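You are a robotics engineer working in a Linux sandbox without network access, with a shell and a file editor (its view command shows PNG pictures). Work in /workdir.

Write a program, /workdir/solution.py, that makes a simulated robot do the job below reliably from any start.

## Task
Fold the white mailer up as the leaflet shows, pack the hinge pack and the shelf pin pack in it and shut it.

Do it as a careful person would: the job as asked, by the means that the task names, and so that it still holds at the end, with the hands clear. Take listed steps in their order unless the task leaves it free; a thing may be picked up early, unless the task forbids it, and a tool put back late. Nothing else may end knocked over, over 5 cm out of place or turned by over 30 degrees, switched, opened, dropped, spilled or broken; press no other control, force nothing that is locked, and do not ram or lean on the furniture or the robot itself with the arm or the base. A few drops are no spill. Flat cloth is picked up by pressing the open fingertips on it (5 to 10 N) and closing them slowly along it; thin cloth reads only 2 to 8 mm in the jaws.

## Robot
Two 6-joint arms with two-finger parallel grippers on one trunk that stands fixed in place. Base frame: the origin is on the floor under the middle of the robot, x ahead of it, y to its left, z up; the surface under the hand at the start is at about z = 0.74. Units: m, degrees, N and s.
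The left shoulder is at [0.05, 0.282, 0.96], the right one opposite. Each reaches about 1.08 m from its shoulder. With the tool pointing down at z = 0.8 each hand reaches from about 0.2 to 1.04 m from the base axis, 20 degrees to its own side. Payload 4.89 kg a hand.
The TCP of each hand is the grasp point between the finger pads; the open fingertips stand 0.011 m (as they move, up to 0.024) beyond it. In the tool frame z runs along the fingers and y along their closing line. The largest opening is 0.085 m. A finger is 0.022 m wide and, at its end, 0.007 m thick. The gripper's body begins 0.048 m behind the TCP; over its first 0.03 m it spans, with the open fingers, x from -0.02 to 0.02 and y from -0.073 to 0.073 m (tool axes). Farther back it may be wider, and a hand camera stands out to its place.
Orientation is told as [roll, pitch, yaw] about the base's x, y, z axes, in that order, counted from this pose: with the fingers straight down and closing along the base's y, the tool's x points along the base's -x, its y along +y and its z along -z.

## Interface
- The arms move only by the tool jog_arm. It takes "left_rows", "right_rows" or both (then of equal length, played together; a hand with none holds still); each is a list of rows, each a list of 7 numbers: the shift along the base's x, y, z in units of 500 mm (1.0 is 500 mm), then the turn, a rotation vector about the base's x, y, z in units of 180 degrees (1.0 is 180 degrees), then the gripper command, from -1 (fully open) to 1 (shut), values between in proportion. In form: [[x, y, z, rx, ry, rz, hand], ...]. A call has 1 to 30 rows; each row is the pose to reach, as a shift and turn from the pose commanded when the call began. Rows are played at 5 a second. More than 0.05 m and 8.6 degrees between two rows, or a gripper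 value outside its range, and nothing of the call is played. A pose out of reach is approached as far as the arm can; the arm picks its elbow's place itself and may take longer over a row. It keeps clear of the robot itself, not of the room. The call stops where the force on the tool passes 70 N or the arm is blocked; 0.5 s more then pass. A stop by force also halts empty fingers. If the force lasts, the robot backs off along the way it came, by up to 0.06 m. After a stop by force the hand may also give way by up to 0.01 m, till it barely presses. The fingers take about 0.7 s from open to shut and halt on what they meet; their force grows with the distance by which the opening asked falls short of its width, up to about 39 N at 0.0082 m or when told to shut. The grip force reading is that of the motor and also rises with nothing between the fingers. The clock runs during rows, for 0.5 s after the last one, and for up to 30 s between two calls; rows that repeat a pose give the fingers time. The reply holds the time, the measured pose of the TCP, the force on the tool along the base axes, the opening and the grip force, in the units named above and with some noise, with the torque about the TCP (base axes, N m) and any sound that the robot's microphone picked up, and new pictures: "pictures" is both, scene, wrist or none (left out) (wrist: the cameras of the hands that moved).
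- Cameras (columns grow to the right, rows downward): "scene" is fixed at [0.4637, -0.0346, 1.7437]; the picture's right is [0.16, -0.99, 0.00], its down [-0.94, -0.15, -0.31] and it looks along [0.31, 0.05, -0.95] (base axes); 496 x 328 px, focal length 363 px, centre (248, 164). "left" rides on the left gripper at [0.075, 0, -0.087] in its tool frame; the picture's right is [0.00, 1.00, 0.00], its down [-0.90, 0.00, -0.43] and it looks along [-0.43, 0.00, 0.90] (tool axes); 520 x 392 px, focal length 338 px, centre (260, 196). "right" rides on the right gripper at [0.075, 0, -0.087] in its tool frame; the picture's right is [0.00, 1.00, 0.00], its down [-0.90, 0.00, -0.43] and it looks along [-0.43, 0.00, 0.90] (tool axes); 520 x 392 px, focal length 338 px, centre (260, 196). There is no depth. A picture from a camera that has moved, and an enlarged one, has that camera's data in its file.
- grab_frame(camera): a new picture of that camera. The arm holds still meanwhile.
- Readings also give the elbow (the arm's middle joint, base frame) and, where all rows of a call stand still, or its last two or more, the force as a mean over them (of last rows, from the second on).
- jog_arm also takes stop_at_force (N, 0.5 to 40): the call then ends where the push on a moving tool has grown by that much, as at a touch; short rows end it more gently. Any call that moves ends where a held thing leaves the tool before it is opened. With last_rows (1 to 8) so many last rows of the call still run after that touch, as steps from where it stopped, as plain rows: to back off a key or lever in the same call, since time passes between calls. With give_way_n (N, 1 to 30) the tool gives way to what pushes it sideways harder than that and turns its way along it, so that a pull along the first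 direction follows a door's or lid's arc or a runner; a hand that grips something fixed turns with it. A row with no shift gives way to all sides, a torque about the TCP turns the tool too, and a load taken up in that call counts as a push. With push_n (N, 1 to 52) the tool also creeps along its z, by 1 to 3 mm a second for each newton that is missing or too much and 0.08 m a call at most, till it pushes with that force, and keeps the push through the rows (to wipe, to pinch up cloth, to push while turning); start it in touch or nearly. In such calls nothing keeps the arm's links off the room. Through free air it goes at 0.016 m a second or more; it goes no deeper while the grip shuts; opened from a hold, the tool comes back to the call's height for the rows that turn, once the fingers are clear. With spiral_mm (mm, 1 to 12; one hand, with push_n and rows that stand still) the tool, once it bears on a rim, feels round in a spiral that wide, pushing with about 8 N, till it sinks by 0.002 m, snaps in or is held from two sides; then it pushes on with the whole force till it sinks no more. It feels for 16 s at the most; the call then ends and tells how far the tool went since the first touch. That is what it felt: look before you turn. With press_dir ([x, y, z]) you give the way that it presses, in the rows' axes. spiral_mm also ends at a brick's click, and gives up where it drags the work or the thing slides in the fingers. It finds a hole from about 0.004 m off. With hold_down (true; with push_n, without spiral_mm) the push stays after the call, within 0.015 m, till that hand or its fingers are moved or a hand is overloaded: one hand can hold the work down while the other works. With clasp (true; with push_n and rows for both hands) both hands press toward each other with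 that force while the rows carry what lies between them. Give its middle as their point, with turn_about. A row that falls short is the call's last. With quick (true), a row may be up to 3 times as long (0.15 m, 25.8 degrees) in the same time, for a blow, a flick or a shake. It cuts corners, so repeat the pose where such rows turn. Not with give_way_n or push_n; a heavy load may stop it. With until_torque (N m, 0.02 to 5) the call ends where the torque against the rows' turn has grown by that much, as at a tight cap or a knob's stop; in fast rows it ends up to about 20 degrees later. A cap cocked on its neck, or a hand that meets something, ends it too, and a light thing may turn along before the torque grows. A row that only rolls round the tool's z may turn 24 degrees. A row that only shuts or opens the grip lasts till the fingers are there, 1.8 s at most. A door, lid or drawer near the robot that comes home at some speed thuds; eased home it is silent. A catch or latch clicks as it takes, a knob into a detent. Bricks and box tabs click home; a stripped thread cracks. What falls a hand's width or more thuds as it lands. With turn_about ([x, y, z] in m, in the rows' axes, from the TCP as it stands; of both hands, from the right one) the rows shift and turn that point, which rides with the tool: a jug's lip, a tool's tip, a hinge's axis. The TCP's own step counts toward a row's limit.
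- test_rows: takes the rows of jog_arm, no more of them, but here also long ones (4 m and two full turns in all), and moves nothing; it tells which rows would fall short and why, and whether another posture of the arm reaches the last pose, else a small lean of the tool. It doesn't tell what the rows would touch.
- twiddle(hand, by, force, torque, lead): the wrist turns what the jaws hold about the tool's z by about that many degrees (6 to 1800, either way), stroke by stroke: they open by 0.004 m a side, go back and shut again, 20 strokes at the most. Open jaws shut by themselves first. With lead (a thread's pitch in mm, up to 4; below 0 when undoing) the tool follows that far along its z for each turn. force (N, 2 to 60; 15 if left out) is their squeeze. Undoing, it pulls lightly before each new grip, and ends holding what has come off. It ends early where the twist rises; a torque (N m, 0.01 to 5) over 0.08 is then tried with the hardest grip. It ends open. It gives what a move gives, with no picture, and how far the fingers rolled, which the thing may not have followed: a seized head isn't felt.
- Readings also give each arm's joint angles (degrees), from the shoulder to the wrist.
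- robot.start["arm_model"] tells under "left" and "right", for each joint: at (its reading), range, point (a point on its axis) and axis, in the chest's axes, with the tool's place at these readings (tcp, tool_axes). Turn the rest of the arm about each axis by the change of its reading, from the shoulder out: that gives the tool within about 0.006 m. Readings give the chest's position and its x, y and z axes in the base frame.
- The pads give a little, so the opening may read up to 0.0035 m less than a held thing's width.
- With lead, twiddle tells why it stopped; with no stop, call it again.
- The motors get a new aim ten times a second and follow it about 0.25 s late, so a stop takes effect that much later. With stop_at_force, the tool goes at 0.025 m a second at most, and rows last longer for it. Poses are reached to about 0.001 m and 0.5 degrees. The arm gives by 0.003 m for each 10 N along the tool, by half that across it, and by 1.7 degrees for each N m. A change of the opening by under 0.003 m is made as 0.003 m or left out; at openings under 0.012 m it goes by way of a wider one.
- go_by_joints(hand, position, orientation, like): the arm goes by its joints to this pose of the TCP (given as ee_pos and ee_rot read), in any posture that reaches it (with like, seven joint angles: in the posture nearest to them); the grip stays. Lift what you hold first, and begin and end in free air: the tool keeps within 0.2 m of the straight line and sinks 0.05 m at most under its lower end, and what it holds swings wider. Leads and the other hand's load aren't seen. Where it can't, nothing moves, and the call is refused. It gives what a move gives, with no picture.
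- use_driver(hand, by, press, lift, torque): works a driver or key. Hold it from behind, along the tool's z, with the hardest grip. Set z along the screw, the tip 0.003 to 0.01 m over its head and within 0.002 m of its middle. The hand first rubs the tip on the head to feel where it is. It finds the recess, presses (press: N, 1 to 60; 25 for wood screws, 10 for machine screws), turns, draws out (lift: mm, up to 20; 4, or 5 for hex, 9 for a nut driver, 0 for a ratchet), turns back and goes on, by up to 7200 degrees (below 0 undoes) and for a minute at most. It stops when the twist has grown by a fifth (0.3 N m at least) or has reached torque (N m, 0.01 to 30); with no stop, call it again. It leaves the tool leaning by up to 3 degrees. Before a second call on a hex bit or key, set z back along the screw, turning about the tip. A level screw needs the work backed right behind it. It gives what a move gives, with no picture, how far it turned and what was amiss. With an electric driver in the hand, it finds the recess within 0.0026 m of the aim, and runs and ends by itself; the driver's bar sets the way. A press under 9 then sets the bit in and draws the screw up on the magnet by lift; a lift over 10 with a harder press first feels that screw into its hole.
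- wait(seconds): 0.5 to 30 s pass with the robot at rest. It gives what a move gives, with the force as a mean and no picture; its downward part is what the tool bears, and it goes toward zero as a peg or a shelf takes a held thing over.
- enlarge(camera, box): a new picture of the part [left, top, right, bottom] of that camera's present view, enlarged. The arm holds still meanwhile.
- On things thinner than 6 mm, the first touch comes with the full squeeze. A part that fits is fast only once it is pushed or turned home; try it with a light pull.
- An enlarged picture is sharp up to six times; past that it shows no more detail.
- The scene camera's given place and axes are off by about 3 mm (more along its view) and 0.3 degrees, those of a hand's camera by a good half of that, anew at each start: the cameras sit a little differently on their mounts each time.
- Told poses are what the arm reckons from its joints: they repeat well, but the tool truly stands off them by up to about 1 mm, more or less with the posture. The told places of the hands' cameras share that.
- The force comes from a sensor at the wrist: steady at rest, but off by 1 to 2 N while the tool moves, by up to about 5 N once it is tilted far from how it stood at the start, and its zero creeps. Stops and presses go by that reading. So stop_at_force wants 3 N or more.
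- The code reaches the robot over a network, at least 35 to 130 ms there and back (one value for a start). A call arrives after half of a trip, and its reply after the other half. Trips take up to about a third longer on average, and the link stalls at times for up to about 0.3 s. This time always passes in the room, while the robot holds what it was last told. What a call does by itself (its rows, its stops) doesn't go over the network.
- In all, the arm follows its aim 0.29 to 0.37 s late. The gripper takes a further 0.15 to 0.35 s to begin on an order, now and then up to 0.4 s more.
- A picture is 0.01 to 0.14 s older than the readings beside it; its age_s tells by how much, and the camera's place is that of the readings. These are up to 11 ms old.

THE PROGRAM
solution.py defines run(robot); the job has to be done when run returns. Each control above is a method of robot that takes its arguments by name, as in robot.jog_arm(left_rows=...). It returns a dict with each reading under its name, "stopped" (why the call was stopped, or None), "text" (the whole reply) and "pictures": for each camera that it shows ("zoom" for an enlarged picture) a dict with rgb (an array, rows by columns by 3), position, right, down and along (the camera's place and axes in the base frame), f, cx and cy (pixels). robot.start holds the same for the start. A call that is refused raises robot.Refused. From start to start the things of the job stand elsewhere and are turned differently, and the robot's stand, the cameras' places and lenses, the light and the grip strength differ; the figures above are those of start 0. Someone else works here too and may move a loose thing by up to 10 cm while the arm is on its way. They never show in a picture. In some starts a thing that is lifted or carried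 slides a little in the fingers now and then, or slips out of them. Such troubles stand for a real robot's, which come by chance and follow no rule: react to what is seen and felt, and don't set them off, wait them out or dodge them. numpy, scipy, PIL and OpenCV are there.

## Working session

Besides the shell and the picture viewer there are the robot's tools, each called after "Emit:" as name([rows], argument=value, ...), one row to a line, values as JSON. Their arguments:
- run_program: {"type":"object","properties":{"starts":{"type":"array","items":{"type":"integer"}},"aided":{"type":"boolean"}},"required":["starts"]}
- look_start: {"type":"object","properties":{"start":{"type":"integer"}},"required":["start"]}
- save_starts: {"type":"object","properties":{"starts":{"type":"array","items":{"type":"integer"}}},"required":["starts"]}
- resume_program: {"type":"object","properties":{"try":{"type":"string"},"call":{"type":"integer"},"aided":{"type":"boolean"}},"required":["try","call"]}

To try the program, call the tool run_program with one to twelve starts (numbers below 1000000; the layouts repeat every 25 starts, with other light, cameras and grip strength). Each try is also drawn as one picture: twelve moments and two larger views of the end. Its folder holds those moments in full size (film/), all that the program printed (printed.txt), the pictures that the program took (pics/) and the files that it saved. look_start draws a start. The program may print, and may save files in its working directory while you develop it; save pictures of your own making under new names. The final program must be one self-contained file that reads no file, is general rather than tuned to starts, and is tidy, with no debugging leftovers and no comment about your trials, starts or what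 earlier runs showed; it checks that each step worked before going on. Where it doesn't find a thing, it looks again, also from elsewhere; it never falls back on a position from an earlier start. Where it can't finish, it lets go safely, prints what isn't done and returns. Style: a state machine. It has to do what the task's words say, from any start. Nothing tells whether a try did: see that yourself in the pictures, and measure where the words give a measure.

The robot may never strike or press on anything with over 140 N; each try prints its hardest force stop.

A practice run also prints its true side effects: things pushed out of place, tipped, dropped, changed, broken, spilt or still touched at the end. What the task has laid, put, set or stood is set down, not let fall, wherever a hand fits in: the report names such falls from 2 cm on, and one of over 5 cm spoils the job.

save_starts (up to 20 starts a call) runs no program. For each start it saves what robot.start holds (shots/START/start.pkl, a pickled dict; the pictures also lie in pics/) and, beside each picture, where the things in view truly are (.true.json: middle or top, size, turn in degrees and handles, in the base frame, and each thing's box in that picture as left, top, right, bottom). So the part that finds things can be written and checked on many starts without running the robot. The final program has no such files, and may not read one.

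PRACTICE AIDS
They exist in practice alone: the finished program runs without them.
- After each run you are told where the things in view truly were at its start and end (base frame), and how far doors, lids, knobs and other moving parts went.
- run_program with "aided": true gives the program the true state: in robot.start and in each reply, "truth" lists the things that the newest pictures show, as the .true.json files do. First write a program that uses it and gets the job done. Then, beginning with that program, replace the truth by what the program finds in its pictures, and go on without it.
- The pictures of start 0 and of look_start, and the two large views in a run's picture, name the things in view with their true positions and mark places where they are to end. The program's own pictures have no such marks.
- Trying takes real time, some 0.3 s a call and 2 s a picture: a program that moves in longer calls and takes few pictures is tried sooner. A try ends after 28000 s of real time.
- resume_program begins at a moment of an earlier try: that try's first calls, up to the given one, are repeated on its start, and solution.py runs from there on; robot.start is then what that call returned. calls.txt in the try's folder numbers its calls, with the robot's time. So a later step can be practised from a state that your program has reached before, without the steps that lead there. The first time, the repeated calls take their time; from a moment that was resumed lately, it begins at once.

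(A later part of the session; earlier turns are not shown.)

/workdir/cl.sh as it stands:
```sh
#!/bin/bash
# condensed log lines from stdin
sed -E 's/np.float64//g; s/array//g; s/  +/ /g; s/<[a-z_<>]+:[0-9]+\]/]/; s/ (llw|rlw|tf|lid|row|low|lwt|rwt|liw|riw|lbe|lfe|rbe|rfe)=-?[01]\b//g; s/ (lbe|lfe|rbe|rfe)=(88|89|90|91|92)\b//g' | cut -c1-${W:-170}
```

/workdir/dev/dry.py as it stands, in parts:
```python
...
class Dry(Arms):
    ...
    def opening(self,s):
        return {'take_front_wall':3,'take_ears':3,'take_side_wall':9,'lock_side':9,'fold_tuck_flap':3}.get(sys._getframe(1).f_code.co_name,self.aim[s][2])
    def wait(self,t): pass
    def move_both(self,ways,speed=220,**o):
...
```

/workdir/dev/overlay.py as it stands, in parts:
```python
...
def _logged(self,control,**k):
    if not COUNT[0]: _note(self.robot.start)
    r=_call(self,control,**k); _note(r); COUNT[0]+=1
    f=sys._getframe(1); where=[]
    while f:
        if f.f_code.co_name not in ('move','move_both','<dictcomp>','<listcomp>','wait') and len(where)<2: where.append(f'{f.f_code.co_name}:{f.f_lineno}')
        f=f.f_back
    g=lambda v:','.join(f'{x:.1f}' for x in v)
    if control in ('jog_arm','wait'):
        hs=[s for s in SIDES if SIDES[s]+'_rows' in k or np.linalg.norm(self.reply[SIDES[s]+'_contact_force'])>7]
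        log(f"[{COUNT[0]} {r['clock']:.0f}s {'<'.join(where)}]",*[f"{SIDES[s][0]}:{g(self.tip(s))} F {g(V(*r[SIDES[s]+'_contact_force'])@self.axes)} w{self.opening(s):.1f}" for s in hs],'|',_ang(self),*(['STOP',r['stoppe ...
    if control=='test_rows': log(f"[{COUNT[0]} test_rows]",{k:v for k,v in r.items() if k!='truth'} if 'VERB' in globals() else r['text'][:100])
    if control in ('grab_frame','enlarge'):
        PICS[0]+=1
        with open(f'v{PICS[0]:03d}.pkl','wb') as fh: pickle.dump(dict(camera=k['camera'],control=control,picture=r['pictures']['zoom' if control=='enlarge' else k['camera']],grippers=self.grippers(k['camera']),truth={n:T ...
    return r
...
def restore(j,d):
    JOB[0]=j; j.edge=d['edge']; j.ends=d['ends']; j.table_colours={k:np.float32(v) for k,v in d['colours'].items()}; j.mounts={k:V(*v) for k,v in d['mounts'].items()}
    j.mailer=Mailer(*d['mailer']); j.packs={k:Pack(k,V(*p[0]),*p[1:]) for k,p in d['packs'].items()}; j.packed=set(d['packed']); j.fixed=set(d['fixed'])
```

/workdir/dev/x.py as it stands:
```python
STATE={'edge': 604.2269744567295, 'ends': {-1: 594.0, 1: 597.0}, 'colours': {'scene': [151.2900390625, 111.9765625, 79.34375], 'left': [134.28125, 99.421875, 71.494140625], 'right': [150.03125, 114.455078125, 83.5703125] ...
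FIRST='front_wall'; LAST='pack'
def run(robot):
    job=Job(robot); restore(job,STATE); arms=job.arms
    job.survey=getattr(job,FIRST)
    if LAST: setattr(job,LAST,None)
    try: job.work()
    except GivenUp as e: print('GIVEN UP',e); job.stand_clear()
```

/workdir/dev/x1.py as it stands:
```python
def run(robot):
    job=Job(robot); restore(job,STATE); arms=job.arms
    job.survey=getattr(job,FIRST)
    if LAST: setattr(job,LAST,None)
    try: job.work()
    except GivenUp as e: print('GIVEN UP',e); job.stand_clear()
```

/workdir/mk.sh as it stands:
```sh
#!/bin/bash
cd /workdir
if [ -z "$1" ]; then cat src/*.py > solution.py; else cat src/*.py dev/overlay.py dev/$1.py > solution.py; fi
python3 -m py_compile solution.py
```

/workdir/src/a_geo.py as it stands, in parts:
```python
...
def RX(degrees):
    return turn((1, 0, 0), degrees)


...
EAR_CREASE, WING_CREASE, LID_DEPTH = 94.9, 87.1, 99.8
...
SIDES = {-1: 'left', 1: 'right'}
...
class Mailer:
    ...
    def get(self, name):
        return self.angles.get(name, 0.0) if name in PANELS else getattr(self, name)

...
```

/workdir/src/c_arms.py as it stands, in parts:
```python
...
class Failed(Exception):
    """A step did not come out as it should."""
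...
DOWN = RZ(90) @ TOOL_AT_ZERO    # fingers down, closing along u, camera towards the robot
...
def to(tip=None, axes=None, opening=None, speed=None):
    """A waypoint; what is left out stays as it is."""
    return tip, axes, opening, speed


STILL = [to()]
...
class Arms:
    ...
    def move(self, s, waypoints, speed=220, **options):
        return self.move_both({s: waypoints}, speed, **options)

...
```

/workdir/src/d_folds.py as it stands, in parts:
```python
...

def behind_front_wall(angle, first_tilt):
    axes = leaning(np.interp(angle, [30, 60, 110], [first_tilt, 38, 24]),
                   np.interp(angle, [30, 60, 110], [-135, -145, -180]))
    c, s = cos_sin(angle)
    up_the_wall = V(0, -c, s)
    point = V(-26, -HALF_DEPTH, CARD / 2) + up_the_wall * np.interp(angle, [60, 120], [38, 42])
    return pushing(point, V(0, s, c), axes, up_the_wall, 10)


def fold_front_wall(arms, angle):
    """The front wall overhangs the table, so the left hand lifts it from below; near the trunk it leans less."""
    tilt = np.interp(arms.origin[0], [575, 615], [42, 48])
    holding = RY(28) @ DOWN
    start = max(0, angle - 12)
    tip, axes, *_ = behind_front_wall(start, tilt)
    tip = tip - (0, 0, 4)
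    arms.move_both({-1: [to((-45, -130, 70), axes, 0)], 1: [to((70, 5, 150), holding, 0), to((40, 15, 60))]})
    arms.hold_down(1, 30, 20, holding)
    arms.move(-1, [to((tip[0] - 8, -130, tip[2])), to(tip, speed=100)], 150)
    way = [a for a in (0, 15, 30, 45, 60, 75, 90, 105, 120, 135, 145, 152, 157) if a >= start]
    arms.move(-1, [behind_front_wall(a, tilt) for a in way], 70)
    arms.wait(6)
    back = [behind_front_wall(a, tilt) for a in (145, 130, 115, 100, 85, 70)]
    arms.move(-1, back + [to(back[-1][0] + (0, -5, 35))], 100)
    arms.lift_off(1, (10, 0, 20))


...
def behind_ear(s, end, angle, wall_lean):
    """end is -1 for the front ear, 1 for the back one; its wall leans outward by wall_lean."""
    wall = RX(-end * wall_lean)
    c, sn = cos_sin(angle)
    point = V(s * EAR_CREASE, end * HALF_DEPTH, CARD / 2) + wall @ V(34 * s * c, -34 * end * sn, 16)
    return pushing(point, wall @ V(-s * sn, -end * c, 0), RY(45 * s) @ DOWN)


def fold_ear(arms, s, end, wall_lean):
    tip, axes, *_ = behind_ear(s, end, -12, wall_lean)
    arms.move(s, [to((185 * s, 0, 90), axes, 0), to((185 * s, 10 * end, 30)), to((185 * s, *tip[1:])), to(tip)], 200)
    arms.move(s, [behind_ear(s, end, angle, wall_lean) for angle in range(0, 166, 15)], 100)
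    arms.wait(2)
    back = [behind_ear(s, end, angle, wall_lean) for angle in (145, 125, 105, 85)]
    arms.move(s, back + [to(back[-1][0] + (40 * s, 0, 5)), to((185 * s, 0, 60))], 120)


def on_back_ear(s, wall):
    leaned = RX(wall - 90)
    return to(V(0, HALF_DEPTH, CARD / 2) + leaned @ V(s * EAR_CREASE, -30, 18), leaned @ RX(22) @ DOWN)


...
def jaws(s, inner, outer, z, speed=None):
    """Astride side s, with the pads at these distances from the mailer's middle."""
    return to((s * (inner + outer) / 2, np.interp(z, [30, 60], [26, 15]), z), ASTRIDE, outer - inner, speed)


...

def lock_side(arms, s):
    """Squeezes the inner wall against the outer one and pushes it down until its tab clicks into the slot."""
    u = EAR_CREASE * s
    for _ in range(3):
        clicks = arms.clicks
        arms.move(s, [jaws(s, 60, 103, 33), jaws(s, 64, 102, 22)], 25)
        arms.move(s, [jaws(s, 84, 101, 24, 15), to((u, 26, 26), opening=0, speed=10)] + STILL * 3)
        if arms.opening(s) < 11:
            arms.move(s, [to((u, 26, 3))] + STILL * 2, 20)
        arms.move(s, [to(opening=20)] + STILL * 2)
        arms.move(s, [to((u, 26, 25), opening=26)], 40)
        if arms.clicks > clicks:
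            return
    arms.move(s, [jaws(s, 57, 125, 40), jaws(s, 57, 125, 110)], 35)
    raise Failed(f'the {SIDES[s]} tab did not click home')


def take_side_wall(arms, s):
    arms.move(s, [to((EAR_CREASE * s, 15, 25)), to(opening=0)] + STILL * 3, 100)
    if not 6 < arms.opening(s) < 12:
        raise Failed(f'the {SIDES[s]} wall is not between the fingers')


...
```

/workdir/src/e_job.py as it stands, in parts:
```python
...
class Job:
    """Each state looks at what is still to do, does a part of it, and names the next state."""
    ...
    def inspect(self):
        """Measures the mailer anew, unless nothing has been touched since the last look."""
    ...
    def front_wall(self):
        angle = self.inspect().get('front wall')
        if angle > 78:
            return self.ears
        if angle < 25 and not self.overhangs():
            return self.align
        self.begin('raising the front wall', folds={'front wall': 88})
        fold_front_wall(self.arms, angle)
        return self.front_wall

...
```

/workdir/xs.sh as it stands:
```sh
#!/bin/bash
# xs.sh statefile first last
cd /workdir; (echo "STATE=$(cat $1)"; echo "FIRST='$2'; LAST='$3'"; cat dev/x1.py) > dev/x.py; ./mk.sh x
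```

```bash
cd /workdir && python3 - <<'E'
p='src/d_folds.py'; t=open(p).read()
t=t.replace("135, 145, 152, 157)","135, 145, 152, 158, 163)")
t=t.replace("to((u, 26, 26), opening=0, speed=10)","to((u, 26, 26), opening=5, speed=10)")
t=t.replace("""def fold_ear(arms, s, end, wall_lean):
    tip, axes, *_ = behind_ear(s, end, -12, wall_lean)""","""def fold_ear(arms, s, end, wall_lean):
    start = -12 if end > 0 else BENT_BACK - 15
    tip, axes, *_ = behind_ear(s, end, start, wall_lean)""")
t=t.replace("for angle in range(0, 166, 15)], 100)\n    arms.wait(2)","for angle in range(-15, 166, 15) if angle > start], 100)\n    arms.wait(2)")
t=t.replace("def behind_front_wall(","BENT_BACK = -16     # the front ears, once the front wall has been bent far enough to stand by itself\n\n\ndef behind_front_wall(")
open(p,'w').write(t)
p='src/e_job.py'; t=open(p).read()
t=t.replace("""        fold_front_wall(self.arms, angle)
""","""        self.mailer.angles.update({f'{side} front ear': BENT_BACK for side in SIDES.values()})
        fold_front_wall(self.arms, angle)
""")
open(p,'w').write(t)
E
./xs.sh runs/046_start14/state111.txt front_wall pack
```

```text
(no output)
```

Emit:
resume_program(try="046_start14", call=111, aided=true)

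```text
start 14: the program ran to its end; ended at 349 s after 65 calls; force stops 3, the hardest at 70 N; side effects: none; picture: runs/053_start14/film.png
truly, at the start (base frame, m): white mailer middle [0.871, 0.059, 0.741], turned 116.0 degrees; hinge pack middle [0.863, 0.273, 0.749], turned 118.0 degrees; white mailer inside top [0.868, 0.057, 0.743], turned 116.0 degrees; shelf pin pack middle [0.832, -0.308, 0.749], turned 62.0 degrees; white mailer right inner wall middle [0.79, 0.223, 0.741], turned to 0.0 degrees (shut 90.0, open 0.0); white mailer right wall top middle [0.802, 0.197, 0.741], turned to -0.0 degrees (shut 90.0, open 0.0); white mailer right back ear middle [0.751, 0.13, 0.741], turned to 0.0 degrees (shut 90.0, open 0.0); white mailer right outer wall middle [0.816, 0.171, 0.741], turned to -0.0 degrees (shut 90.0, open 0.0); white mailer tuck flap middle [0.668, -0.042, 0.741], turned to -0.0 degrees (shut 90.0, open 0.0); white mailer right lid wing middle [0.685, 0.085, 0.741], turned to 0.0 degrees (shut 90.0, open 0.0); white mailer right front ear middle [0.888, 0.198, 0.741], turned to -0.0 degrees (shut 90.0, open 0.0); white mailer left lid wing middle [0.779, -0.105, 0.741], turned to 0.0 degrees (shut 90.0, open 0.0); white mailer lid middle [0.733, -0.01, 0.741], turned to -0.0 degrees (shut 90.0, open 0.0); white mailer back wall middle [0.801, 0.024, 0.741], turned to -0.0 degrees (shut 90.0, open 0.0)
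truly, at the end (base frame, m): white mailer middle [0.732, 0.013, 0.741], turned -111.0 degrees; hinge pack middle [0.711, 0.385, 0.749], turned 180.0 degrees; white mailer inside top [0.736, 0.012, 0.743], turned -111.0 degrees; shelf pin pack middle [0.708, -0.385, 0.749], turned 0.0 degrees
truly, parts that move: white mailer right inner wall turns from 90 (shut) to 0 (open) degrees: 0 at the start, -0.2 to 0 on the way, -0.2 at the end; white mailer right wall top turns from 90 (shut) to 0 (open) degrees: -0 at the start, -0.2 to -0 on the way, -0.2 at the end; white mailer right back ear turns from 90 (shut) to 0 (open) degrees: 0 at the start, -1.1 to 0 on the way, -1.1 at the end; white mailer right outer wall turns from 90 (shut) to 0 (open) degrees: -0 at the start, -0 to 0.7 on the way, 0.2 at the end; white mailer tuck flap turns from 90 (shut) to 0 (open) degrees: -0 at the start, -1 to -0 on the way, -1 at the end; white mailer right lid wing turns from 90 (shut) to 0 (open) degrees: 0 at the start, 0 to 0.4 on the way, 0.4 at the end; white mailer right front ear turns from 90 (shut) to 0 (open) degrees: -0 at the start, -8.9 to 0.1 on the way, -5.8 at the end; white mailer left lid wing turns from 90 (shut) to 0 (open) degrees: 0 at the start, 0 to 0.9 on the way, 0.8 at the end
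In "front_wall", a move was stopped: stopped in row 19 (right hand): the force on the tool passed its limit at 70 N (the readings are from after the stop); the commanded pose is now the measured one.
In "front_wall", a move was stopped: stopped in row 11 (right hand): the force on the tool passed its limit at 70 N (the readings are from after the stop); the commanded pose is now the measured one.
In "front_wall", a move was stopped: stopped in row 12 (right hand): the force on the tool passed its limit at 70 N (the readings are from after the stop); the commanded pose is now the measured one.
In "ears", the fingers did not get astride the front wall.
In "ears", the front wall is not between the fingers.
In "ears", the front wall is not between the fingers.
In "ears", the front wall is not between the fingers.
GIVEN UP folding the right ears in did not succeed in 4 tries
```

```bash
cd /workdir && cat runs/053_start14/log.txt | W=190 ./cl.sh | grep -v "fold_ear\|raise_hands\|take_front\|leave_front" | grep -v "raise_side:8\(5[0-9]\|6[0-5]\)"
```

```text
LOOK [1, 2] 0.98/487 err [-0.1 0.1 0.2] guess [-0.1 0.2 0.3] 
BEGIN raising the front wall call 3
[4 195s fold_front_wall:761] l:-45.5,-130.6,69.9 F 0.4,-0.4,-1.9 w0.0 r:39.4,14.2,60.4 F -0.4,0.8,1.1 w0.0 | bw=79 fw=1 @0,0,1 y-89
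[5 197s hold_down:697] r:30.2,19.5,9.3 F -0.4,0.2,1.3 w0.0 | bw=76 fw=1 @0,0,1 y-89
[6 198s hold_down:698] r:30.2,19.5,3.3 F 0.6,-5.0,20.4 w0.0 | bw=75 fw=1 @0,0,1 y-89
[7 200s fold_front_wall:763] l:-26.8,-92.1,-26.3 F -0.2,-6.1,-3.1 w0.0 r:30.4,21.7,3.6 F 0.4,0.7,21.5 w0.0 | bw=75 fw=4 @0,3,1 y-90
[8 205s fold_front_wall:765] l:-24.8,-19.3,37.0 F -0.1,-0.7,2.6 w0.0 | bw=74 fw=128 @-2,17,1 y-92 STOP stopped in row 19 (right hand): the force on the tool passed its limit
PRINT In "front_wall", a move was stopped: stopped in row 19 (right hand): the force on the tool passed its limit at 70 N (the readings are from after the stop); the commanded pose is now th
[9 207s let_go:1477] l:-54.5,-20.1,97.8 F 0.2,0.2,-1.1 w20.0 | bw=73 fw=69 @-4,37,1 y-100
[10 210s let_go:1477] r:64.8,21.6,64.9 F -0.6,0.6,0.6 w20.0 | bw=73 fw=69 @-2,37,1 y-99
LOOK [3, 4] 0.86/489 err [ 0.5 -0.1 -0.5] guess [-37.1 -2.9 10.2] fw=68/69 lfe=-10/-0 rfe=-11/-0 
BEGIN raising the front wall call 13
[14 217s fold_front_wall:761] l:-45.2,-130.7,66.9 F 0.8,-0.8,-1.4 w0.0 r:40.2,14.4,58.8 F -0.4,0.4,1.1 w0.0 | bw=73 fw=69 @0,-0,1 y-99
[15 218s hold_down:697] r:30.6,18.9,8.3 F -0.4,0.6,0.9 w0.0 | bw=73 fw=69 @0,-0,1 y-99
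[16 220s hold_down:698] r:30.5,19.2,3.5 F 1.9,-5.4,21.1 w0.0 | bw=73 fw=69 @0,-0,1 y-99
[17 221s fold_front_wall:763] l:-25.5,-85.5,18.1 F 0.3,0.1,-0.7 w0.0 r:30.4,19.4,3.4 F 1.6,-5.8,22.1 w0.0 | bw=73 fw=69 @0,-0,1 y-99
[18 224s fold_front_wall:765] l:-25.5,-27.8,36.4 F 1.0,-0.4,3.3 w0.0 | bw=73 fw=131 @-1,6,1 y-101 STOP stopped in row 11 (right hand): the force on the tool passed its limit
PRINT In "front_wall", a move was stopped: stopped in row 11 (right hand): the force on the tool passed its limit at 70 N (the readings are from after the stop); the commanded pose is now th
[19 226s let_go:1477] l:-54.4,-26.7,97.6 F -0.4,-0.1,-1.1 w20.0 | bw=72 fw=73 @-5,18,1 y-108
[20 229s let_go:1477] r:64.0,20.4,64.4 F -0.5,0.4,0.2 w20.0 | bw=72 fw=73 @-2,18,1 y-108
LOOK [5, 6] 0.88/483 err [0.3 0. 0.3] guess [-18.5 0.9 8.5] fw=72/73 lfe=-4/-1 rfe=-16/-1 
BEGIN raising the front wall call 23
[24 236s fold_front_wall:761] l:-45.4,-130.2,67.6 F 0.1,0.0,-1.3 w0.0 r:40.1,14.6,58.5 F -0.6,0.1,1.3 w0.0 | bw=72 fw=73 @0,-0,1 y-108
[25 238s hold_down:697] r:30.1,19.5,7.7 F -0.6,0.6,0.9 w0.0 | bw=72 fw=73 @0,-0,1 y-108
[26 239s hold_down:698] r:30.1,19.7,3.6 F 2.1,-4.8,21.5 w0.0 | bw=72 fw=73 @0,-0,1 y-108
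[27 241s fold_front_wall:763] l:-25.8,-84.3,20.3 F 0.5,-0.2,-0.8 w0.0 r:30.0,19.8,3.5 F 1.8,-4.9,22.0 w0.0 | bw=72 fw=73 @0,-0,1 y-108
[28 244s fold_front_wall:765] l:-27.0,-16.4,32.6 F 0.2,-0.4,4.9 w0.0 r:30.1,21.8,5.7 F 1.5,-1.5,8.1 w10.5 | bw=72 fw=138 lfe=-9 rfe=-9 @-3,13,1 y-111 STOP stopped in row 12 (right hand): the
PRINT In "front_wall", a move was stopped: stopped in row 12 (right hand): the force on the tool passed its limit at 70 N (the readings are from after the stop); the commanded pose is now th
[29 248s let_go:1477] l:-55.3,-16.6,93.9 F -0.7,0.1,-1.3 w20.0 | bw=72 fw=77 lfe=-6 rfe=-6 @-7,25,1 y-117
[30 250s let_go:1477] r:64.0,20.9,65.5 F -0.5,0.8,0.4 w20.0 | bw=72 fw=76 lfe=-6 rfe=-6 @-5,24,1 y-117
LOOK [7, 8] 0.86/601 err [ 0.7 0.3 -0.1] guess [-24.7 3. 9.3] fw=110/76 lfe=-15/-6 rfe=-15/-6 
BEGIN folding the right ears in call 33
PRINT In "ears", the fingers did not get astride the front wall.
[36 263s let_go:1477] l:-62.4,-38.6,115.6 F -0.4,0.6,-0.3 w52.1 | bw=72 fw=69 lfe=-6 rfe=-6 @-0,-3,1 y-116
[37 265s let_go:1477] r:219.9,-20.3,197.5 F -1.0,0.6,0.3 w20.0 | bw=72 fw=69 lfe=-6 rfe=-6 @-0,-3,1 y-116
LOOK [9, 10] 0.71/636 err [ 0.3 0.3 -0.2] guess [ 2.7 -1.7 -1.1] fw=109/69 lfe=-17/-6/-6/-1 
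BEGIN folding the right ears in call 40
PRINT In "ears", the front wall is not between the fingers.
[44 289s let_go:1477] l:-53.8,-51.4,91.7 F -0.8,0.5,-0.7 w20.0 | bw=71 fw=62 lfe=-6 rfe=-6 @-1,-6,1 y-114
[45 291s let_go:1477] r:220.0,-20.9,199.6 F -1.1,0.5,1.0 w20.0 | bw=71 fw=62 lfe=-6 rfe=-6 @-1,-6,1 y-114
LOOK [11, 12] 0.74/636 err [ 0.5 -0.6 0. ] guess [ 5.3 -3.7 -2.2] fw=110/62 lfe=-16/-6/-6/-1 
BEGIN folding the right ears in call 48
PRINT In "ears", the front wall is not between the fingers.
[52 312s let_go:1477] l:-54.1,-51.1,91.4 F -0.8,0.4,-0.8 w20.0 | bw=71 fw=60 lfe=-6 rfe=-6 @-1,-5,1 y-113
[53 314s let_go:1477] r:219.0,-20.3,198.6 F -0.7,0.3,0.5 w20.0 | bw=71 fw=60 lfe=-6 rfe=-6 @-1,-5,1 y-113
LOOK [13, 14] 0.75/632 err [0.3 0.1 0.4] guess [ 4.5 -2.6 -1. ] fw=111/60 lfe=-16/-6/-6/-1 
BEGIN folding the right ears in call 56
PRINT In "ears", the front wall is not between the fingers.
[60 335s let_go:1477] l:-54.1,-51.8,91.6 F -0.3,0.4,-1.2 w20.0 | bw=71 fw=60 lfe=-6 rfe=-6 @-1,-6,1 y-111
[61 337s let_go:1477] r:219.7,-19.7,199.2 F -1.3,0.4,0.3 w20.0 | bw=71 fw=60 lfe=-6 rfe=-6 @-1,-6,1 y-111
LOOK [15, 16] 0.74/631 err [ 0.8 0.6 -0.3] guess [ 5.3 -2.9 -1.6] fw=111/60 lfe=-16/-6/-6 rbe=-2/-1 
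BEGIN folding the right ears in call 64
PRINT GIVEN UP folding the right ears in did not succeed in 4 tries
```

```bash
cd /workdir && cat runs/051_start14/log.txt | W=190 ./cl.sh | sed -n '12,27p'; grep -h "STOP" runs/04[0-9]_*/log.txt runs/03[0-9]_*/log.txt | grep "70 N\|passed its" | W=250 ./cl.sh | head
```

```text
[12 322s leave_front_wall:786] r:110.7,-51.5,109.9 F -0.2,0.3,1.0 w0.0 | bw=92 fw=91 @-0,-0,2 y-91
[13 326s raise_side:851] l:-97.3,4.5,11.0 F 1.5,-0.6,-1.3 w2.7 r:240.5,-4.9,13.7 F -0.8,0.9,1.6 w0.0 | bw=92 fw=91 low=9 @-2,-0,21 y-91 tilt11
[14 327s raise_side:853] r:188.4,-5.1,14.3 F 0.3,1.2,1.3 w0.0 | bw=92 fw=91 low=9 @-3,-0,21 y-91 tilt11
[15 328s raise_side:854] l:-95.2,4.2,9.4 F -0.2,-0.8,1.5 w2.7 r:187.9,-5.0,28.2 F -0.6,0.9,0.0 w0.0 | bw=92 fw=91 riw=8 row=19 rwt=9 @-0,-0,2 y-91
[16 331s raise_side:855] r:90.0,-5.1,92.7 F 1.8,0.1,1.0 w0.0 | riw=10 rlw=-4 row=90 rwt=10 @-0,1,2 y-91
[17 333s raise_side:856] r:58.8,14.7,72.4 F 0.1,-1.3,2.4 w0.0 | lid=-2 riw=26 rlw=-3 row=90 rwt=57 @-1,2,1 y-90
[18 336s raise_side:858] r:84.2,14.7,71.7 F -1.0,-1.8,2.6 w52.1 | riw=21 rlw=-3 row=90 rwt=62 @-0,1,2 y-90
[19 339s raise_side:860] l:-95.2,3.8,8.3 F 0.1,-0.1,0.3 w25.9 | fw=80 riw=21 row=90 rwt=62 @-0,1,1 y-90
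[20 341s raise_side:861] r:84.2,19.1,48.0 F -0.5,-1.7,2.8 w52.1 | fw=80 riw=50 row=90 rwt=69 @-0,2,1 y-90
[21 344s lock_side:875] r:83.2,25.9,24.8 F 1.4,-0.9,7.7 w38.1 | bw=82 rfe=94 riw=78 row=90 rwt=69 @1,3,1 y-90
[22 346s lock_side:876] r:95.2,26.4,25.4 F -3.6,-1.0,-1.4 w9.7 | fw=80 riw=111 row=90 rwt=69 @-0,3,2 y-90 tilt1
[23 348s lock_side:878] r:95.1,26.7,23.4 F 1.8,-4.2,39.4 w9.2 | fw=81 riw=111 row=90 rwt=69 @-0,3,1 y-90
[24 351s lock_side:879] r:95.2,27.0,22.6 F -1.6,-0.7,0.1 w20.0 | fw=81 riw=107 row=89 rwt=65 @1,4,1 y-90
[25 352s lock_side:880] r:95.2,27.0,22.6 F -1.9,-0.5,0.1 w20.0 | fw=81 riw=107 row=89 rwt=65 @1,4,2 y-90
[26 353s lock_side:881] r:94.9,26.0,24.5 F -2.3,-0.6,-0.5 w24.3 | fw=81 riw=102 row=89 rwt=66 @1,4,2 y-90
[27 356s lock_side:875] r:83.1,26.2,24.8 F -0.2,-0.2,6.5 w38.1 | bw=80 riw=94 row=90 rwt=53 @1,4,1 y-90
[43 53s align:1228] l:-88.3,-8.5,7.0 F -1.8,1.5,-1.1 w0.0 r:93.2,-8.8,6.3 F 0.2,-0.9,-0.2 w0.0 | fw=1 @-26,7,2 y133 STOP stopped in row 4 (left hand): the force on the tool passed its limit a
[43 58s align:1228] l:-85.5,40.7,6.9 F 0.2,-0.5,0.1 w0.0 r:62.5,-3.6,6.3 F 0.6,-2.1,1.8 w0.0 | @-36,45,2 y109 STOP stopped in row 9 (right hand): the force on the tool passed its limit 
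[48 67s align:1250] l:-84.4,-8.7,7.3 F -2.1,-1.1,3.2 w7.6 r:95.1,-10.1,6.4 F 0.2,0.4,2.0 w0.0 | @-23,21,1 y132 STOP stopped in row 13 (left hand): the force on the tool passed its limit 
```

View /workdir/runs/053_start14/film.png

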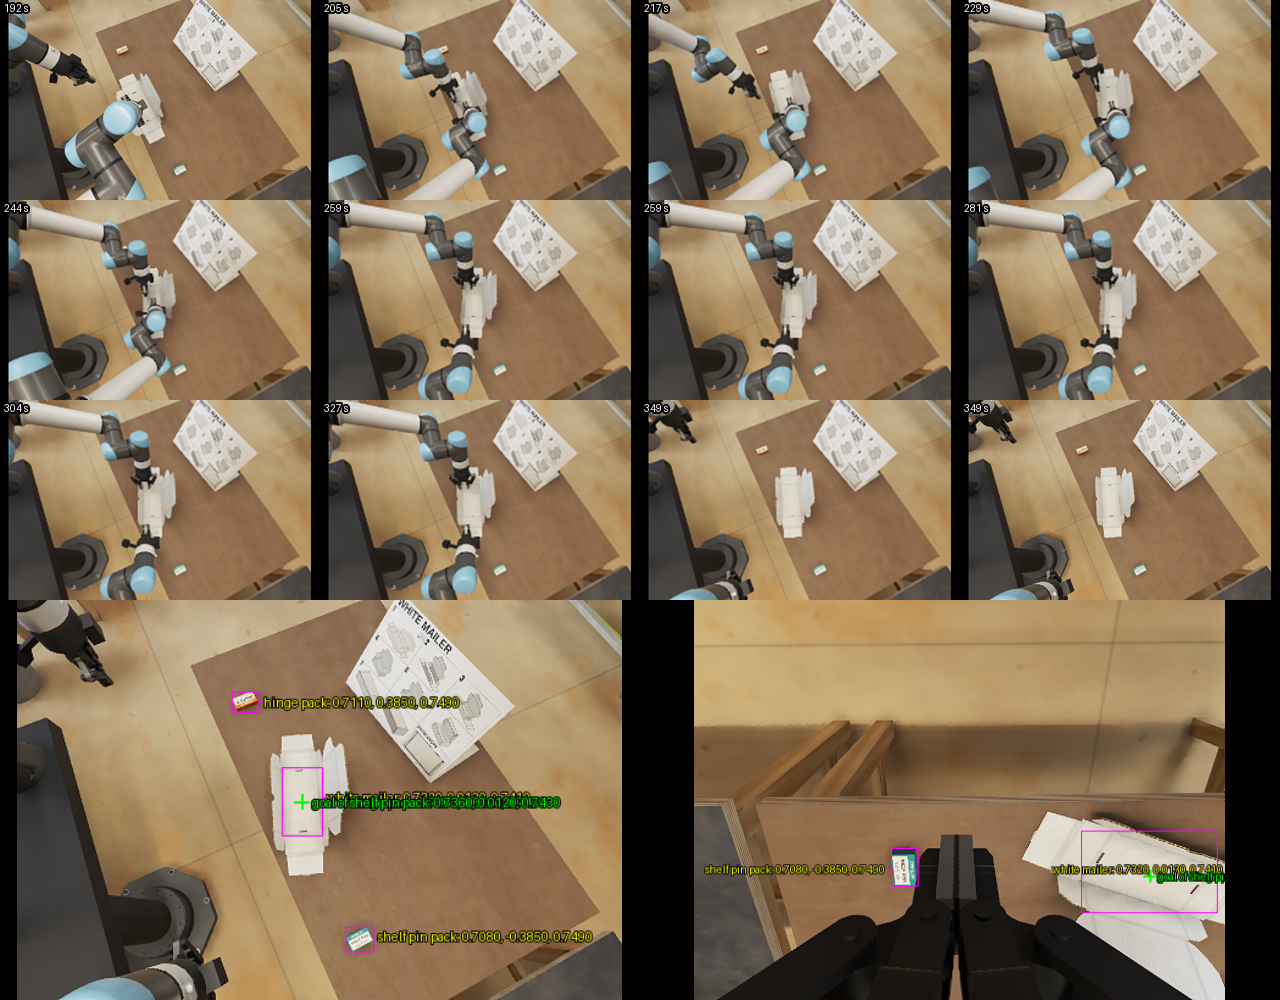

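```bash
cd /workdir && python3 - <<'E'
p='dev/overlay.py'; t=open(p).read()
t=t.replace("""w{self.opening(s):.1f}" for s in hs]""","""w{self.opening(s):.1f} g{r[SIDES[s]+'_finger_force']:.0f}" for s in hs]""")
open(p,'w').write(t)
E
(echo "STATE=$(cat runs/046_start14/state154.txt)"; cat <<'E'
def run(robot):
    job=Job(robot); restore(job,STATE); arms=job.arms
    mailer=job.inspect(); s=-1; wall=mailer.get('back wall')
    tip, axes, *_ = on_back_ear(-s, wall)
    u, shut = EAR_CREASE * s, [to(), to(opening=0)] + STILL * 3
    arms.move_both({-s: [to((-130 * s, -20, 110), axes, 26), to(tip + (0, -12, 50)), to(tip, speed=80)] + shut,
                    s: [to((140 * s, -30, 100), RX(30) @ DOWN, 26), to((u, -25, 80))]}, 200)
    arms.move(-s, [on_back_ear(-s, angle) for angle in np.linspace(wall, 88.5, 4)] + STILL, 12)
    arms.move(s, [to((u, 9, 12))], 80)
    for ask in (2.0,1.5,1.0,0.5,0.1,0):
        arms.move(s, [to(opening=ask)]+STILL*5); arms.wait(1.5); arms.move(s,STILL)
        arms.move(s, [to(opening=20)]+STILL*2)
E
) > dev/x.py; ./mk.sh x
```

```text
(no output)
```

Emit:
resume_program(try="046_start14", call=154, aided=true)

```text
start 14: the program ran to its end; ended at 349 s after 30 calls; force stops 0; side effects: mailer right back ear is still touched; picture: runs/054_start14/film.png
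truly, at the start (base frame, m): white mailer middle [0.871, 0.059, 0.741], turned 116.0 degrees; hinge pack middle [0.863, 0.273, 0.749], turned 118.0 degrees; white mailer inside top [0.868, 0.057, 0.743], turned 116.0 degrees; shelf pin pack middle [0.832, -0.308, 0.749], turned 62.0 degrees; white mailer right inner wall middle [0.79, 0.223, 0.741], turned to 0.0 degrees (shut 90.0, open 0.0); white mailer right wall top middle [0.802, 0.197, 0.741], turned to -0.0 degrees (shut 90.0, open 0.0); white mailer right back ear middle [0.751, 0.13, 0.741], turned to 0.0 degrees (shut 90.0, open 0.0); white mailer right outer wall middle [0.816, 0.171, 0.741], turned to -0.0 degrees (shut 90.0, open 0.0); white mailer tuck flap middle [0.668, -0.042, 0.741], turned to -0.0 degrees (shut 90.0, open 0.0); white mailer right lid wing middle [0.685, 0.085, 0.741], turned to 0.0 degrees (shut 90.0, open 0.0); white mailer right front ear middle [0.888, 0.198, 0.741], turned to -0.0 degrees (shut 90.0, open 0.0); white mailer left lid wing middle [0.779, -0.105, 0.741], turned to 0.0 degrees (shut 90.0, open 0.0); white mailer lid middle [0.733, -0.01, 0.741], turned to -0.0 degrees (shut 90.0, open 0.0); white mailer back wall middle [0.801, 0.024, 0.741], turned to -0.0 degrees (shut 90.0, open 0.0)
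truly, at the end (base frame, m): white mailer middle [0.705, 0.001, 0.741], turned -92.0 degrees; hinge pack middle [0.711, 0.385, 0.749], turned 180.0 degrees; white mailer inside top [0.709, 0.001, 0.743], turned -92.0 degrees; shelf pin pack middle [0.708, -0.385, 0.749], turned 0.0 degrees; white mailer right back ear middle [0.733, -0.095, 0.768], turned to 89.1 degrees (shut 90.0, open 0.0); white mailer left front ear middle [0.673, 0.097, 0.77], turned to 90.8 degrees (shut 90.0, open 0.0); white mailer left back ear middle [0.738, 0.096, 0.768], turned to 89.6 degrees (shut 90.0, open 0.0); white mailer left outer wall middle [0.709, 0.126, 0.742], turned to 0.1 degrees (shut 90.0, open 0.0); white mailer right front ear middle [0.668, -0.092, 0.77], turned to 91.7 degrees (shut 90.0, open 0.0); white mailer right outer wall middle [0.702, -0.124, 0.742], turned to 0.2 degrees (shut 90.0, open 0.0); white mailer left wall top middle [0.709, 0.156, 0.742], turned to -0.0 degrees (shut 90.0, open 0.0); white mailer right wall top middle [0.701, -0.153, 0.742], turned to -0.0 degrees (shut 90.0, open 0.0); white mailer right lid wing middle [0.759, -0.106, 0.845], turned to 0.6 degrees (shut 90.0, open 0.0); white mailer left inner wall middle [0.71, 0.185, 0.742], turned to -0.0 degrees (shut 90.0, open 0.0); white mailer left lid wing middle [0.765, 0.106, 0.845], turned to 0.8 degrees (shut 90.0, open 0.0); white mailer right inner wall middle [0.7, -0.182, 0.742], turned to -0.0 degrees (shut 90.0, open 0.0)
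truly, parts that move: white mailer right inner wall turns from 90 (shut) to 0 (open) degrees: 0 at the start, 0 to 0 on the way, -0 at the end; white mailer right wall top turns from 90 (shut) to 0 (open) degrees: -0 at the start, -0 to -0 on the way, -0 at the end; white mailer right back ear turns from 90 (shut) to 0 (open) degrees: 0 at the start, 0 to 90 on the way, 89.1 at the end; white mailer right outer wall turns from 90 (shut) to 0 (open) degrees: -0 at the start, -0 to 0.2 on the way, 0.2 at the end; white mailer tuck flap turns from 90 (shut) to 0 (open) degrees: -0 at the start, -0.9 to -0 on the way, -0.9 at the end; white mailer right lid wing turns from 90 (shut) to 0 (open) degrees: 0 at the start, 0 to 0.6 on the way, 0.6 at the end; white mailer right front ear turns from 90 (shut) to 0 (open) degrees: -0 at the start, -0 to 91.7 on the way, 91.7 at the end; white mailer left lid wing turns from 90 (shut) to 0 (open) degrees: 0 at the start, 0 to 0.8 on the way, 0.8 at the end
```

```bash
cd /workdir && cat runs/054_start14/log.txt | W=150 ./cl.sh
```

```text
[1 296s raise_hands:1020] l:-94.7,-136.4,287.8 F 0.2,-0.2,-2.0 w0.0 g36 r:91.4,-33.5,284.9 F -0.2,-0.0,0.9 w0.0 g36 | bw=69 fw=79 @-0,-1,1 y-90
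LOOK [1, 2] 0.95/547 err [ 1.2 -0.4 -0.5] guess [ 1.1 -0.4 -0.5] lfe=95/92 
[4 302s run:1599] l:-95.4,-25.3,80.0 F 1.1,-0.4,-1.7 w25.9 g0 r:95.0,29.9,28.0 F -0.4,-0.4,1.5 w2.7 g40 | bw=69 @1,-0,2 y-90
[5 305s run:1601] r:95.1,21.9,20.5 F -0.5,0.5,1.0 w2.7 g39 | bw=87 fw=79 @-1,1,1 y-92
[6 306s run:1602] l:-95.6,8.8,12.5 F 1.1,-0.1,-1.6 w25.9 g0 | @-1,1,1 y-92
[7 309s run:1604] l:-95.5,8.9,12.2 F 1.0,-0.6,-1.5 w3.2 g39 | @-1,1,2 y-92
[8 311s run:1604] | @-1,1,2 y-92
[9 312s run:1604] l:-95.5,8.9,12.2 F 1.1,-0.7,-1.3 w3.2 g40 | @-1,1,2 y-92
[10 313s run:1605] l:-95.5,8.9,12.3 F 1.0,-0.3,-1.5 w20.0 g0 | @-1,1,1 y-92
[11 316s run:1604] l:-95.5,8.8,12.2 F 0.9,-0.7,-1.4 w2.7 g40 | @-1,1,2 y-92
[12 318s run:1604] | @-1,1,2 y-92
[13 319s run:1604] l:-95.5,8.8,12.2 F 1.1,-0.7,-1.6 w2.7 g40 | @-1,1,2 y-92
[14 321s run:1605] l:-95.5,8.8,12.3 F 1.4,-0.2,-1.5 w20.0 g0 | @-1,-0,1 y-92
[15 323s run:1604] l:-95.4,8.7,12.3 F 1.7,-0.7,-1.5 w3.2 g40 | @-1,-0,2 y-92
[16 325s run:1604] | @-1,-0,2 y-92
[17 326s run:1604] l:-95.4,8.7,12.3 F 1.8,-1.0,-1.7 w3.2 g40 | @-1,-0,2 y-92
[18 328s run:1605] l:-95.4,8.7,12.4 F 1.3,-0.3,-1.5 w20.0 g0 | @-1,-0,1 y-92
[19 330s run:1604] l:-95.4,8.6,12.3 F 1.5,-0.8,-1.6 w3.2 g40 | @-0,-0,2 y-92
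[20 332s run:1604] | @-0,-0,2 y-92
[21 333s run:1604] l:-95.4,8.6,12.3 F 1.4,-0.7,-1.6 w2.7 g40 | @-0,-0,2 y-92
[22 335s run:1605] l:-95.4,8.6,12.4 F 1.5,-0.3,-1.5 w20.0 g0 | @-0,-0,1 y-92
[23 337s run:1604] l:-95.3,8.6,12.3 F 1.5,-0.7,-1.5 w2.7 g40 | @-0,-0,2 y-92
[24 340s run:1604] | @-0,-0,2 y-92
[25 340s run:1604] l:-95.3,8.6,12.3 F 1.1,-0.6,-1.6 w2.7 g39 | @-0,-0,2 y-92
[26 342s run:1605] l:-95.3,8.6,12.4 F 1.5,-0.4,-1.8 w20.0 g0 | @-0,-0,1 y-92
[27 344s run:1604] l:-95.3,8.5,12.3 F 1.5,-0.4,-1.4 w2.7 g40 | @-0,-0,2 y-92
[28 346s run:1604] | @-0,-0,2 y-92
[29 347s run:1604] l:-95.3,8.5,12.3 F 1.4,-0.7,-1.5 w2.7 g39 | @-0,-0,2 y-92
[30 349s run:1605] l:-95.3,8.5,12.4 F 1.1,0.0,-1.9 w20.0 g0 | @-0,-0,1 y-92
```

```bash
cd /workdir && python3 - <<'E'
p='src/d_folds.py'; t=open(p).read()
t=t.replace("120, 135, 145, 152, 158, 163)","120, *range(127, 158, 5))")
t=t.replace("np.interp(angle, [60, 120], [38, 42])","np.interp(angle, [60, 120, 160], [38, 42, 32])")
open(p,'w').write(t)
E
./xs.sh runs/046_start14/state111.txt front_wall pack
```

```text
(no output)
```

Emit:
resume_program(try="046_start14", call=111, aided=true)

```text
start 14: the program ran to its end; ended at 380 s after 81 calls; force stops 0; side effects: none; picture: runs/055_start14/film.png
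truly, at the start (base frame, m): white mailer middle [0.871, 0.059, 0.741], turned 116.0 degrees; hinge pack middle [0.863, 0.273, 0.749], turned 118.0 degrees; white mailer inside top [0.868, 0.057, 0.743], turned 116.0 degrees; shelf pin pack middle [0.832, -0.308, 0.749], turned 62.0 degrees; white mailer right inner wall middle [0.79, 0.223, 0.741], turned to 0.0 degrees (shut 90.0, open 0.0); white mailer right wall top middle [0.802, 0.197, 0.741], turned to -0.0 degrees (shut 90.0, open 0.0); white mailer right back ear middle [0.751, 0.13, 0.741], turned to 0.0 degrees (shut 90.0, open 0.0); white mailer right outer wall middle [0.816, 0.171, 0.741], turned to -0.0 degrees (shut 90.0, open 0.0); white mailer tuck flap middle [0.668, -0.042, 0.741], turned to -0.0 degrees (shut 90.0, open 0.0); white mailer right lid wing middle [0.685, 0.085, 0.741], turned to 0.0 degrees (shut 90.0, open 0.0); white mailer right front ear middle [0.888, 0.198, 0.741], turned to -0.0 degrees (shut 90.0, open 0.0); white mailer left lid wing middle [0.779, -0.105, 0.741], turned to 0.0 degrees (shut 90.0, open 0.0); white mailer lid middle [0.733, -0.01, 0.741], turned to -0.0 degrees (shut 90.0, open 0.0); white mailer back wall middle [0.801, 0.024, 0.741], turned to -0.0 degrees (shut 90.0, open 0.0)
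truly, at the end (base frame, m): white mailer middle [0.711, 0.001, 0.741], turned -90.0 degrees; hinge pack middle [0.711, 0.385, 0.749], turned 180.0 degrees; white mailer inside top [0.715, 0.001, 0.743], turned -90.0 degrees; shelf pin pack middle [0.708, -0.385, 0.749], turned 0.0 degrees; white mailer tuck flap middle [0.765, 0.001, 0.917], turned to -0.9 degrees (shut 90.0, open 0.0); white mailer right lid wing middle [0.764, -0.105, 0.845], turned to 0.4 degrees (shut 90.0, open 0.0); white mailer lid middle [0.764, 0.001, 0.844], turned to 0.3 degrees (shut 90.0, open 0.0); white mailer right wall top middle [0.711, -0.094, 0.794], turned to 92.9 degrees (shut 90.0, open 0.0); white mailer right inner wall middle [0.711, -0.09, 0.768], turned to 86.3 degrees (shut 90.0, open 0.0); white mailer right outer wall middle [0.711, -0.098, 0.768], turned to 89.5 degrees (shut 90.0, open 0.0); white mailer left lid wing middle [0.763, 0.107, 0.845], turned to 0.7 degrees (shut 90.0, open 0.0); white mailer left wall top middle [0.711, 0.096, 0.794], turned to 92.9 degrees (shut 90.0, open 0.0); white mailer front wall middle [0.659, 0.001, 0.768], turned to 89.1 degrees (shut 90.0, open 0.0); white mailer left front ear middle [0.681, 0.096, 0.767], turned to 89.4 degrees (shut 90.0, open 0.0); white mailer back wall middle [0.763, 0.001, 0.768], turned to 89.1 degrees (shut 90.0, open 0.0); white mailer left inner wall middle [0.711, 0.092, 0.768], turned to 86.3 degrees (shut 90.0, open 0.0)
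truly, parts that move: white mailer right inner wall turns from 90 (shut) to 0 (open) degrees: 0 at the start, 0 to 109.4 on the way, 86.3 at the end; white mailer right wall top turns from 90 (shut) to 0 (open) degrees: -0 at the start, -0 to 95.8 on the way, 92.9 at the end; white mailer right back ear turns from 90 (shut) to 0 (open) degrees: 0 at the start, -1.1 to 162.3 on the way, 89.4 at the end; white mailer right outer wall turns from 90 (shut) to 0 (open) degrees: -0 at the start, -0 to 90.5 on the way, 89.5 at the end; white mailer tuck flap turns from 90 (shut) to 0 (open) degrees: -0 at the start, -1 to -0 on the way, -0.9 at the end; white mailer right lid wing turns from 90 (shut) to 0 (open) degrees: 0 at the start, 0 to 0.4 on the way, 0.4 at the end; white mailer right front ear turns from 90 (shut) to 0 (open) degrees: -0 at the start, -23.4 to 162 on the way, 89.4 at the end; white mailer left lid wing turns from 90 (shut) to 0 (open) degrees: 0 at the start, 0 to 0.9 on the way, 0.7 at the end
```

```bash
cd /workdir && cat runs/055_start14/log.txt | W=170 ./cl.sh | grep -v "fold_ear\|raise_hands\|take_front\|leave_front" | grep -v "raise_side:86[0-5]" | head -50
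```

```text
LOOK [1, 2] 0.98/487 err [-0.1 0.1 0.2] guess [-0.1 0.2 0.3] 
BEGIN raising the front wall call 3
[4 196s fold_front_wall:761] l:-45.4,-130.7,69.9 F 0.9,-0.2,-1.8 w0.0 g36 r:40.6,14.6,60.1 F 0.5,1.2,0.7 w0.0 g36 | bw=79 fw=1 @0,0,1 y-89
[5 197s hold_down:697] r:29.9,19.2,9.2 F -0.4,1.0,1.0 w0.0 g36 | bw=75 fw=1 @0,0,1 y-89
[6 199s hold_down:698] r:29.8,19.4,3.3 F 0.2,-5.4,22.2 w0.0 g36 | bw=75 fw=1 @0,0,1 y-89
[7 201s fold_front_wall:763] l:-26.7,-92.1,-26.2 F -0.3,-6.2,-3.4 w0.0 g36 r:30.1,21.4,3.6 F 0.1,0.9,20.3 w0.0 g36 | bw=75 fw=4 @0,2,1 y-90
[8 206s fold_front_wall:765] l:-25.1,-24.5,29.5 F 1.3,-3.1,13.6 w0.0 g36 r:30.0,21.7,3.6 F -0.3,0.9,22.4 w0.0 g36 | bw=75 fw=143 lfe=-15 rfe=-15 @0,3,1 y-90
[9 212s fold_front_wall:766] l:-25.3,-23.7,28.0 F 2.0,-0.7,10.7 w0.0 g36 r:30.0,21.7,3.5 F -0.5,0.9,22.7 w0.0 g36 | bw=75 fw=145 lfe=-23 rfe=-23 @-1,3,1 y-90
[10 215s fold_front_wall:768] l:-26.2,-82.6,68.6 F 1.2,0.5,-1.9 w0.0 g36 r:30.0,21.8,3.5 F -0.4,0.6,23.3 w0.0 g36 | bw=75 fw=85 lfe=-9 rfe=-9 @-1,3,1 y-90
[11 216s lift_off:703] r:40.0,18.9,12.4 F -0.5,0.9,0.5 w0.0 g36 | bw=75 fw=85 lfe=-9 rfe=-9 @2,2,1 y-90
LOOK [3, 4] 0.95/516 err [ 0.2 0.2 -0.1] guess [-2.1 2.1 1.2] fw=84/85 
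BEGIN folding the right ears in call 14
LOOK [5, 6] 0.96/527 err [ 0.6 0.3 -0.2] guess [ 1.2 0.2 -0.1]/91/90 
BEGIN folding the left ears in call 30
LOOK [7, 8] 0.97/547 err [ 0.4 -0.2 -0.2] guess [ 0.2 0.3 -0.2] lfe=93/91/92 
BEGIN folding the side walls call 46
[47 304s take_ears:823] l:-95.0,-25.9,79.9 F 0.5,0.4,-1.6 w25.9 g0 r:94.7,30.4,29.3 F -0.1,-0.2,1.4 w2.7 g40 | bw=69 fw=85 @-1,1,2 y-91
[48 307s take_ears:827] r:95.1,22.5,21.0 F -1.0,-0.0,0.8 w2.7 g40 | bw=87 fw=85 @-1,4,2 y-92
[49 311s take_ears:828] l:-95.1,8.2,12.1 F -0.9,-1.2,-1.4 w3.2 g40 | @-0,3,2 y-92
[50 314s take_ears:831] r:139.7,-19.2,110.0 F -0.8,0.1,0.4 w0.0 g36 | bw=87 fw=85 @-0,6,2 y-91
[55 325s raise_side:866] r:58.4,15.3,73.1 F 0.0,-1.5,2.5 w0.0 g37 | riw=10 row=90 rwt=69 @-1,8,2 y-89
[56 328s raise_side:868] r:84.3,15.3,72.1 F -1.2,-1.0,2.0 w52.9 g0 | riw=9 row=87 rwt=76 @-1,7,2 y-90
[57 329s raise_side:869] r:84.4,19.8,47.8 F -1.1,-0.2,3.5 w52.9 g1 | riw=20 row=88 rwt=96 @-0,7,2 y-90
[58 332s lock_side:883] r:83.2,26.5,25.1 F -0.1,-0.9,7.1 w38.1 g2 | riw=50 row=89 rwt=95 @-0,8,2 y-89
[59 334s lock_side:884] r:94.7,26.6,25.9 F -1.8,-1.0,-0.5 w9.7 g31 | riw=109 row=90 rwt=71 @-0,8,2 y-90
[60 337s lock_side:886] r:94.4,26.9,18.0 F 1.1,-3.0,28.2 w9.7 g17 | riw=90 row=90 rwt=90 @-1,7,2 y-90 HEARD click
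[61 339s lock_side:887] r:94.2,25.6,14.6 F -1.8,-2.1,26.2 w19.7 g0 | riw=85 row=90 rwt=94 @-1,8,2 y-89
[62 341s lock_side:888] r:95.0,26.4,25.8 F -0.3,-0.1,-0.3 w26.5 g0 | riw=85 row=90 rwt=94 @-0,7,2 y-90
[63 344s take_side_wall:896] r:94.9,16.4,25.1 F -0.9,-0.4,0.3 w9.7 g44 | riw=86 row=90 rwt=94 @-0,7,2 y-90
[64 346s leave_side_wall:904] l:-154.8,-21.4,107.5 F 1.7,-0.2,-0.9 w0.0 g35 | bw=87 fw=87 riw=86 row=90 rwt=94 @-1,6,2 y-90
[69 357s raise_side:866] l:-58.0,14.7,72.3 F 0.8,-0.3,0.1 w0.0 g34 | liw=10 low=90 lwt=70 riw=86 row=90 rwt=94 @-0,7,2 y-90
[70 360s raise_side:868] l:-83.9,14.6,71.5 F 2.0,-0.9,-0.2 w52.9 g1 | liw=9 low=86 lwt=77 riw=86 row=90 rwt=94 @-0,7,2 y-90
[71 361s raise_side:869] l:-83.8,19.3,47.4 F 1.7,-1.7,0.8 w52.9 g0 | liw=23 low=86 lwt=93 riw=86 row=90 rwt=94 @-0,7,1 y-90
[72 363s lock_side:883] l:-82.6,25.6,24.6 F 1.0,-2.5,5.4 w37.5 g2 | liw=45 low=90 lwt=99 riw=86 row=90 rwt=94 @-0,7,2 y-90
[73 366s lock_side:884] l:-95.0,26.0,25.7 F -1.1,-0.4,-2.5 w9.2 g16 | liw=110 low=90 lwt=70 riw=86 row=90 rwt=94 @-0,7,2 y-90
[74 368s lock_side:886] l:-95.0,26.6,18.5 F -2.5,-2.4,27.0 w9.7 g22 | liw=94 low=90 lwt=87 riw=86 row=90 rwt=94 @-0,7,2 y-90 HEARD click
[75 371s lock_side:887] l:-94.1,24.6,14.0 F -1.9,-5.1,23.7 w19.2 g0 | liw=86 low=90 lwt=93 riw=86 row=90 rwt=94 @-0,7,2 y-90
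[76 372s lock_side:888] l:-94.6,25.9,24.6 F 1.6,-0.1,-2.2 w26.5 g0 | liw=86 low=90 lwt=93 riw=86 row=90 rwt=94 @-0,7,2 y-90
[77 375s leave_side_wall:904] r:155.2,-15.2,120.3 F -0.6,-0.1,0.6 w0.0 g34 | bw=89 fw=89 liw=86 low=90 lwt=93 rwt=93 @-0,7,1 y-90
[78 377s leave_side_wall:904] l:-154.4,-4.5,120.0 F 2.1,-0.8,-2.1 w0.0 g31 | liw=86 low=90 lwt=93 riw=86 row=90 rwt=93 @-0,7,1 y-90
LOOK [9, 10] 0.90/590 err [-1. 0.1 0.1] guess [-6.6 -0.2 -0.2] bw=88/88 fw=90/89 lfe=93/89 row=88/90 riw=90/86 low=88/88 
```

```bash
cd /workdir && python3 - <<'E'
p='src/d_folds.py'; t=open(p).read()
a=t.index("def lock_side"); b=t.index("def take_side_wall")
t=t[:a]+'''def lock_side(arms, s):
    """Squeezes the inner wall lightly against the outer one and pushes it down until its tab clicks into the slot."""
    u = EAR_CREASE * s
    for _ in range(3):
        clicks = arms.clicks
        arms.move(s, [jaws(s, 60, 103, 33), jaws(s, 64, 102, 22)], 25)
        arms.move(s, [jaws(s, 84, 101, 24, 15), to((u, 26, 26), opening=5, speed=10)] + STILL * 3)
        if arms.opening(s) < 11:
            arms.move(s, [to((u, 26, 3))] + STILL * 2 + [to((u, 26, 17), speed=40)], 20)
        arms.move(s, [to(opening=20)] + STILL * 2)
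        arms.move(s, [to((u, 26, 25), opening=26)], 40)
        if arms.clicks > clicks:
            return
        # Let go by the other hand, the front and back wall can make way for the wall's top.
        arms.move(-s, [to(opening=26)] + STILL * 2)
    arms.move(s, [jaws(s, 57, 125, 40), jaws(s, 57, 125, 110)], 35)
    raise Failed(f'the {SIDES[s]} tab did not click home')


'''+t[b:]
t=t.replace("*range(127, 158, 5))","*range(127, 163, 5))").replace("BENT_BACK = -16 ","BENT_BACK = -13 ")
open(p,'w').write(t)
E
./xs.sh runs/046_start14/state154.txt side_walls pack
```

```text
(no output)
```

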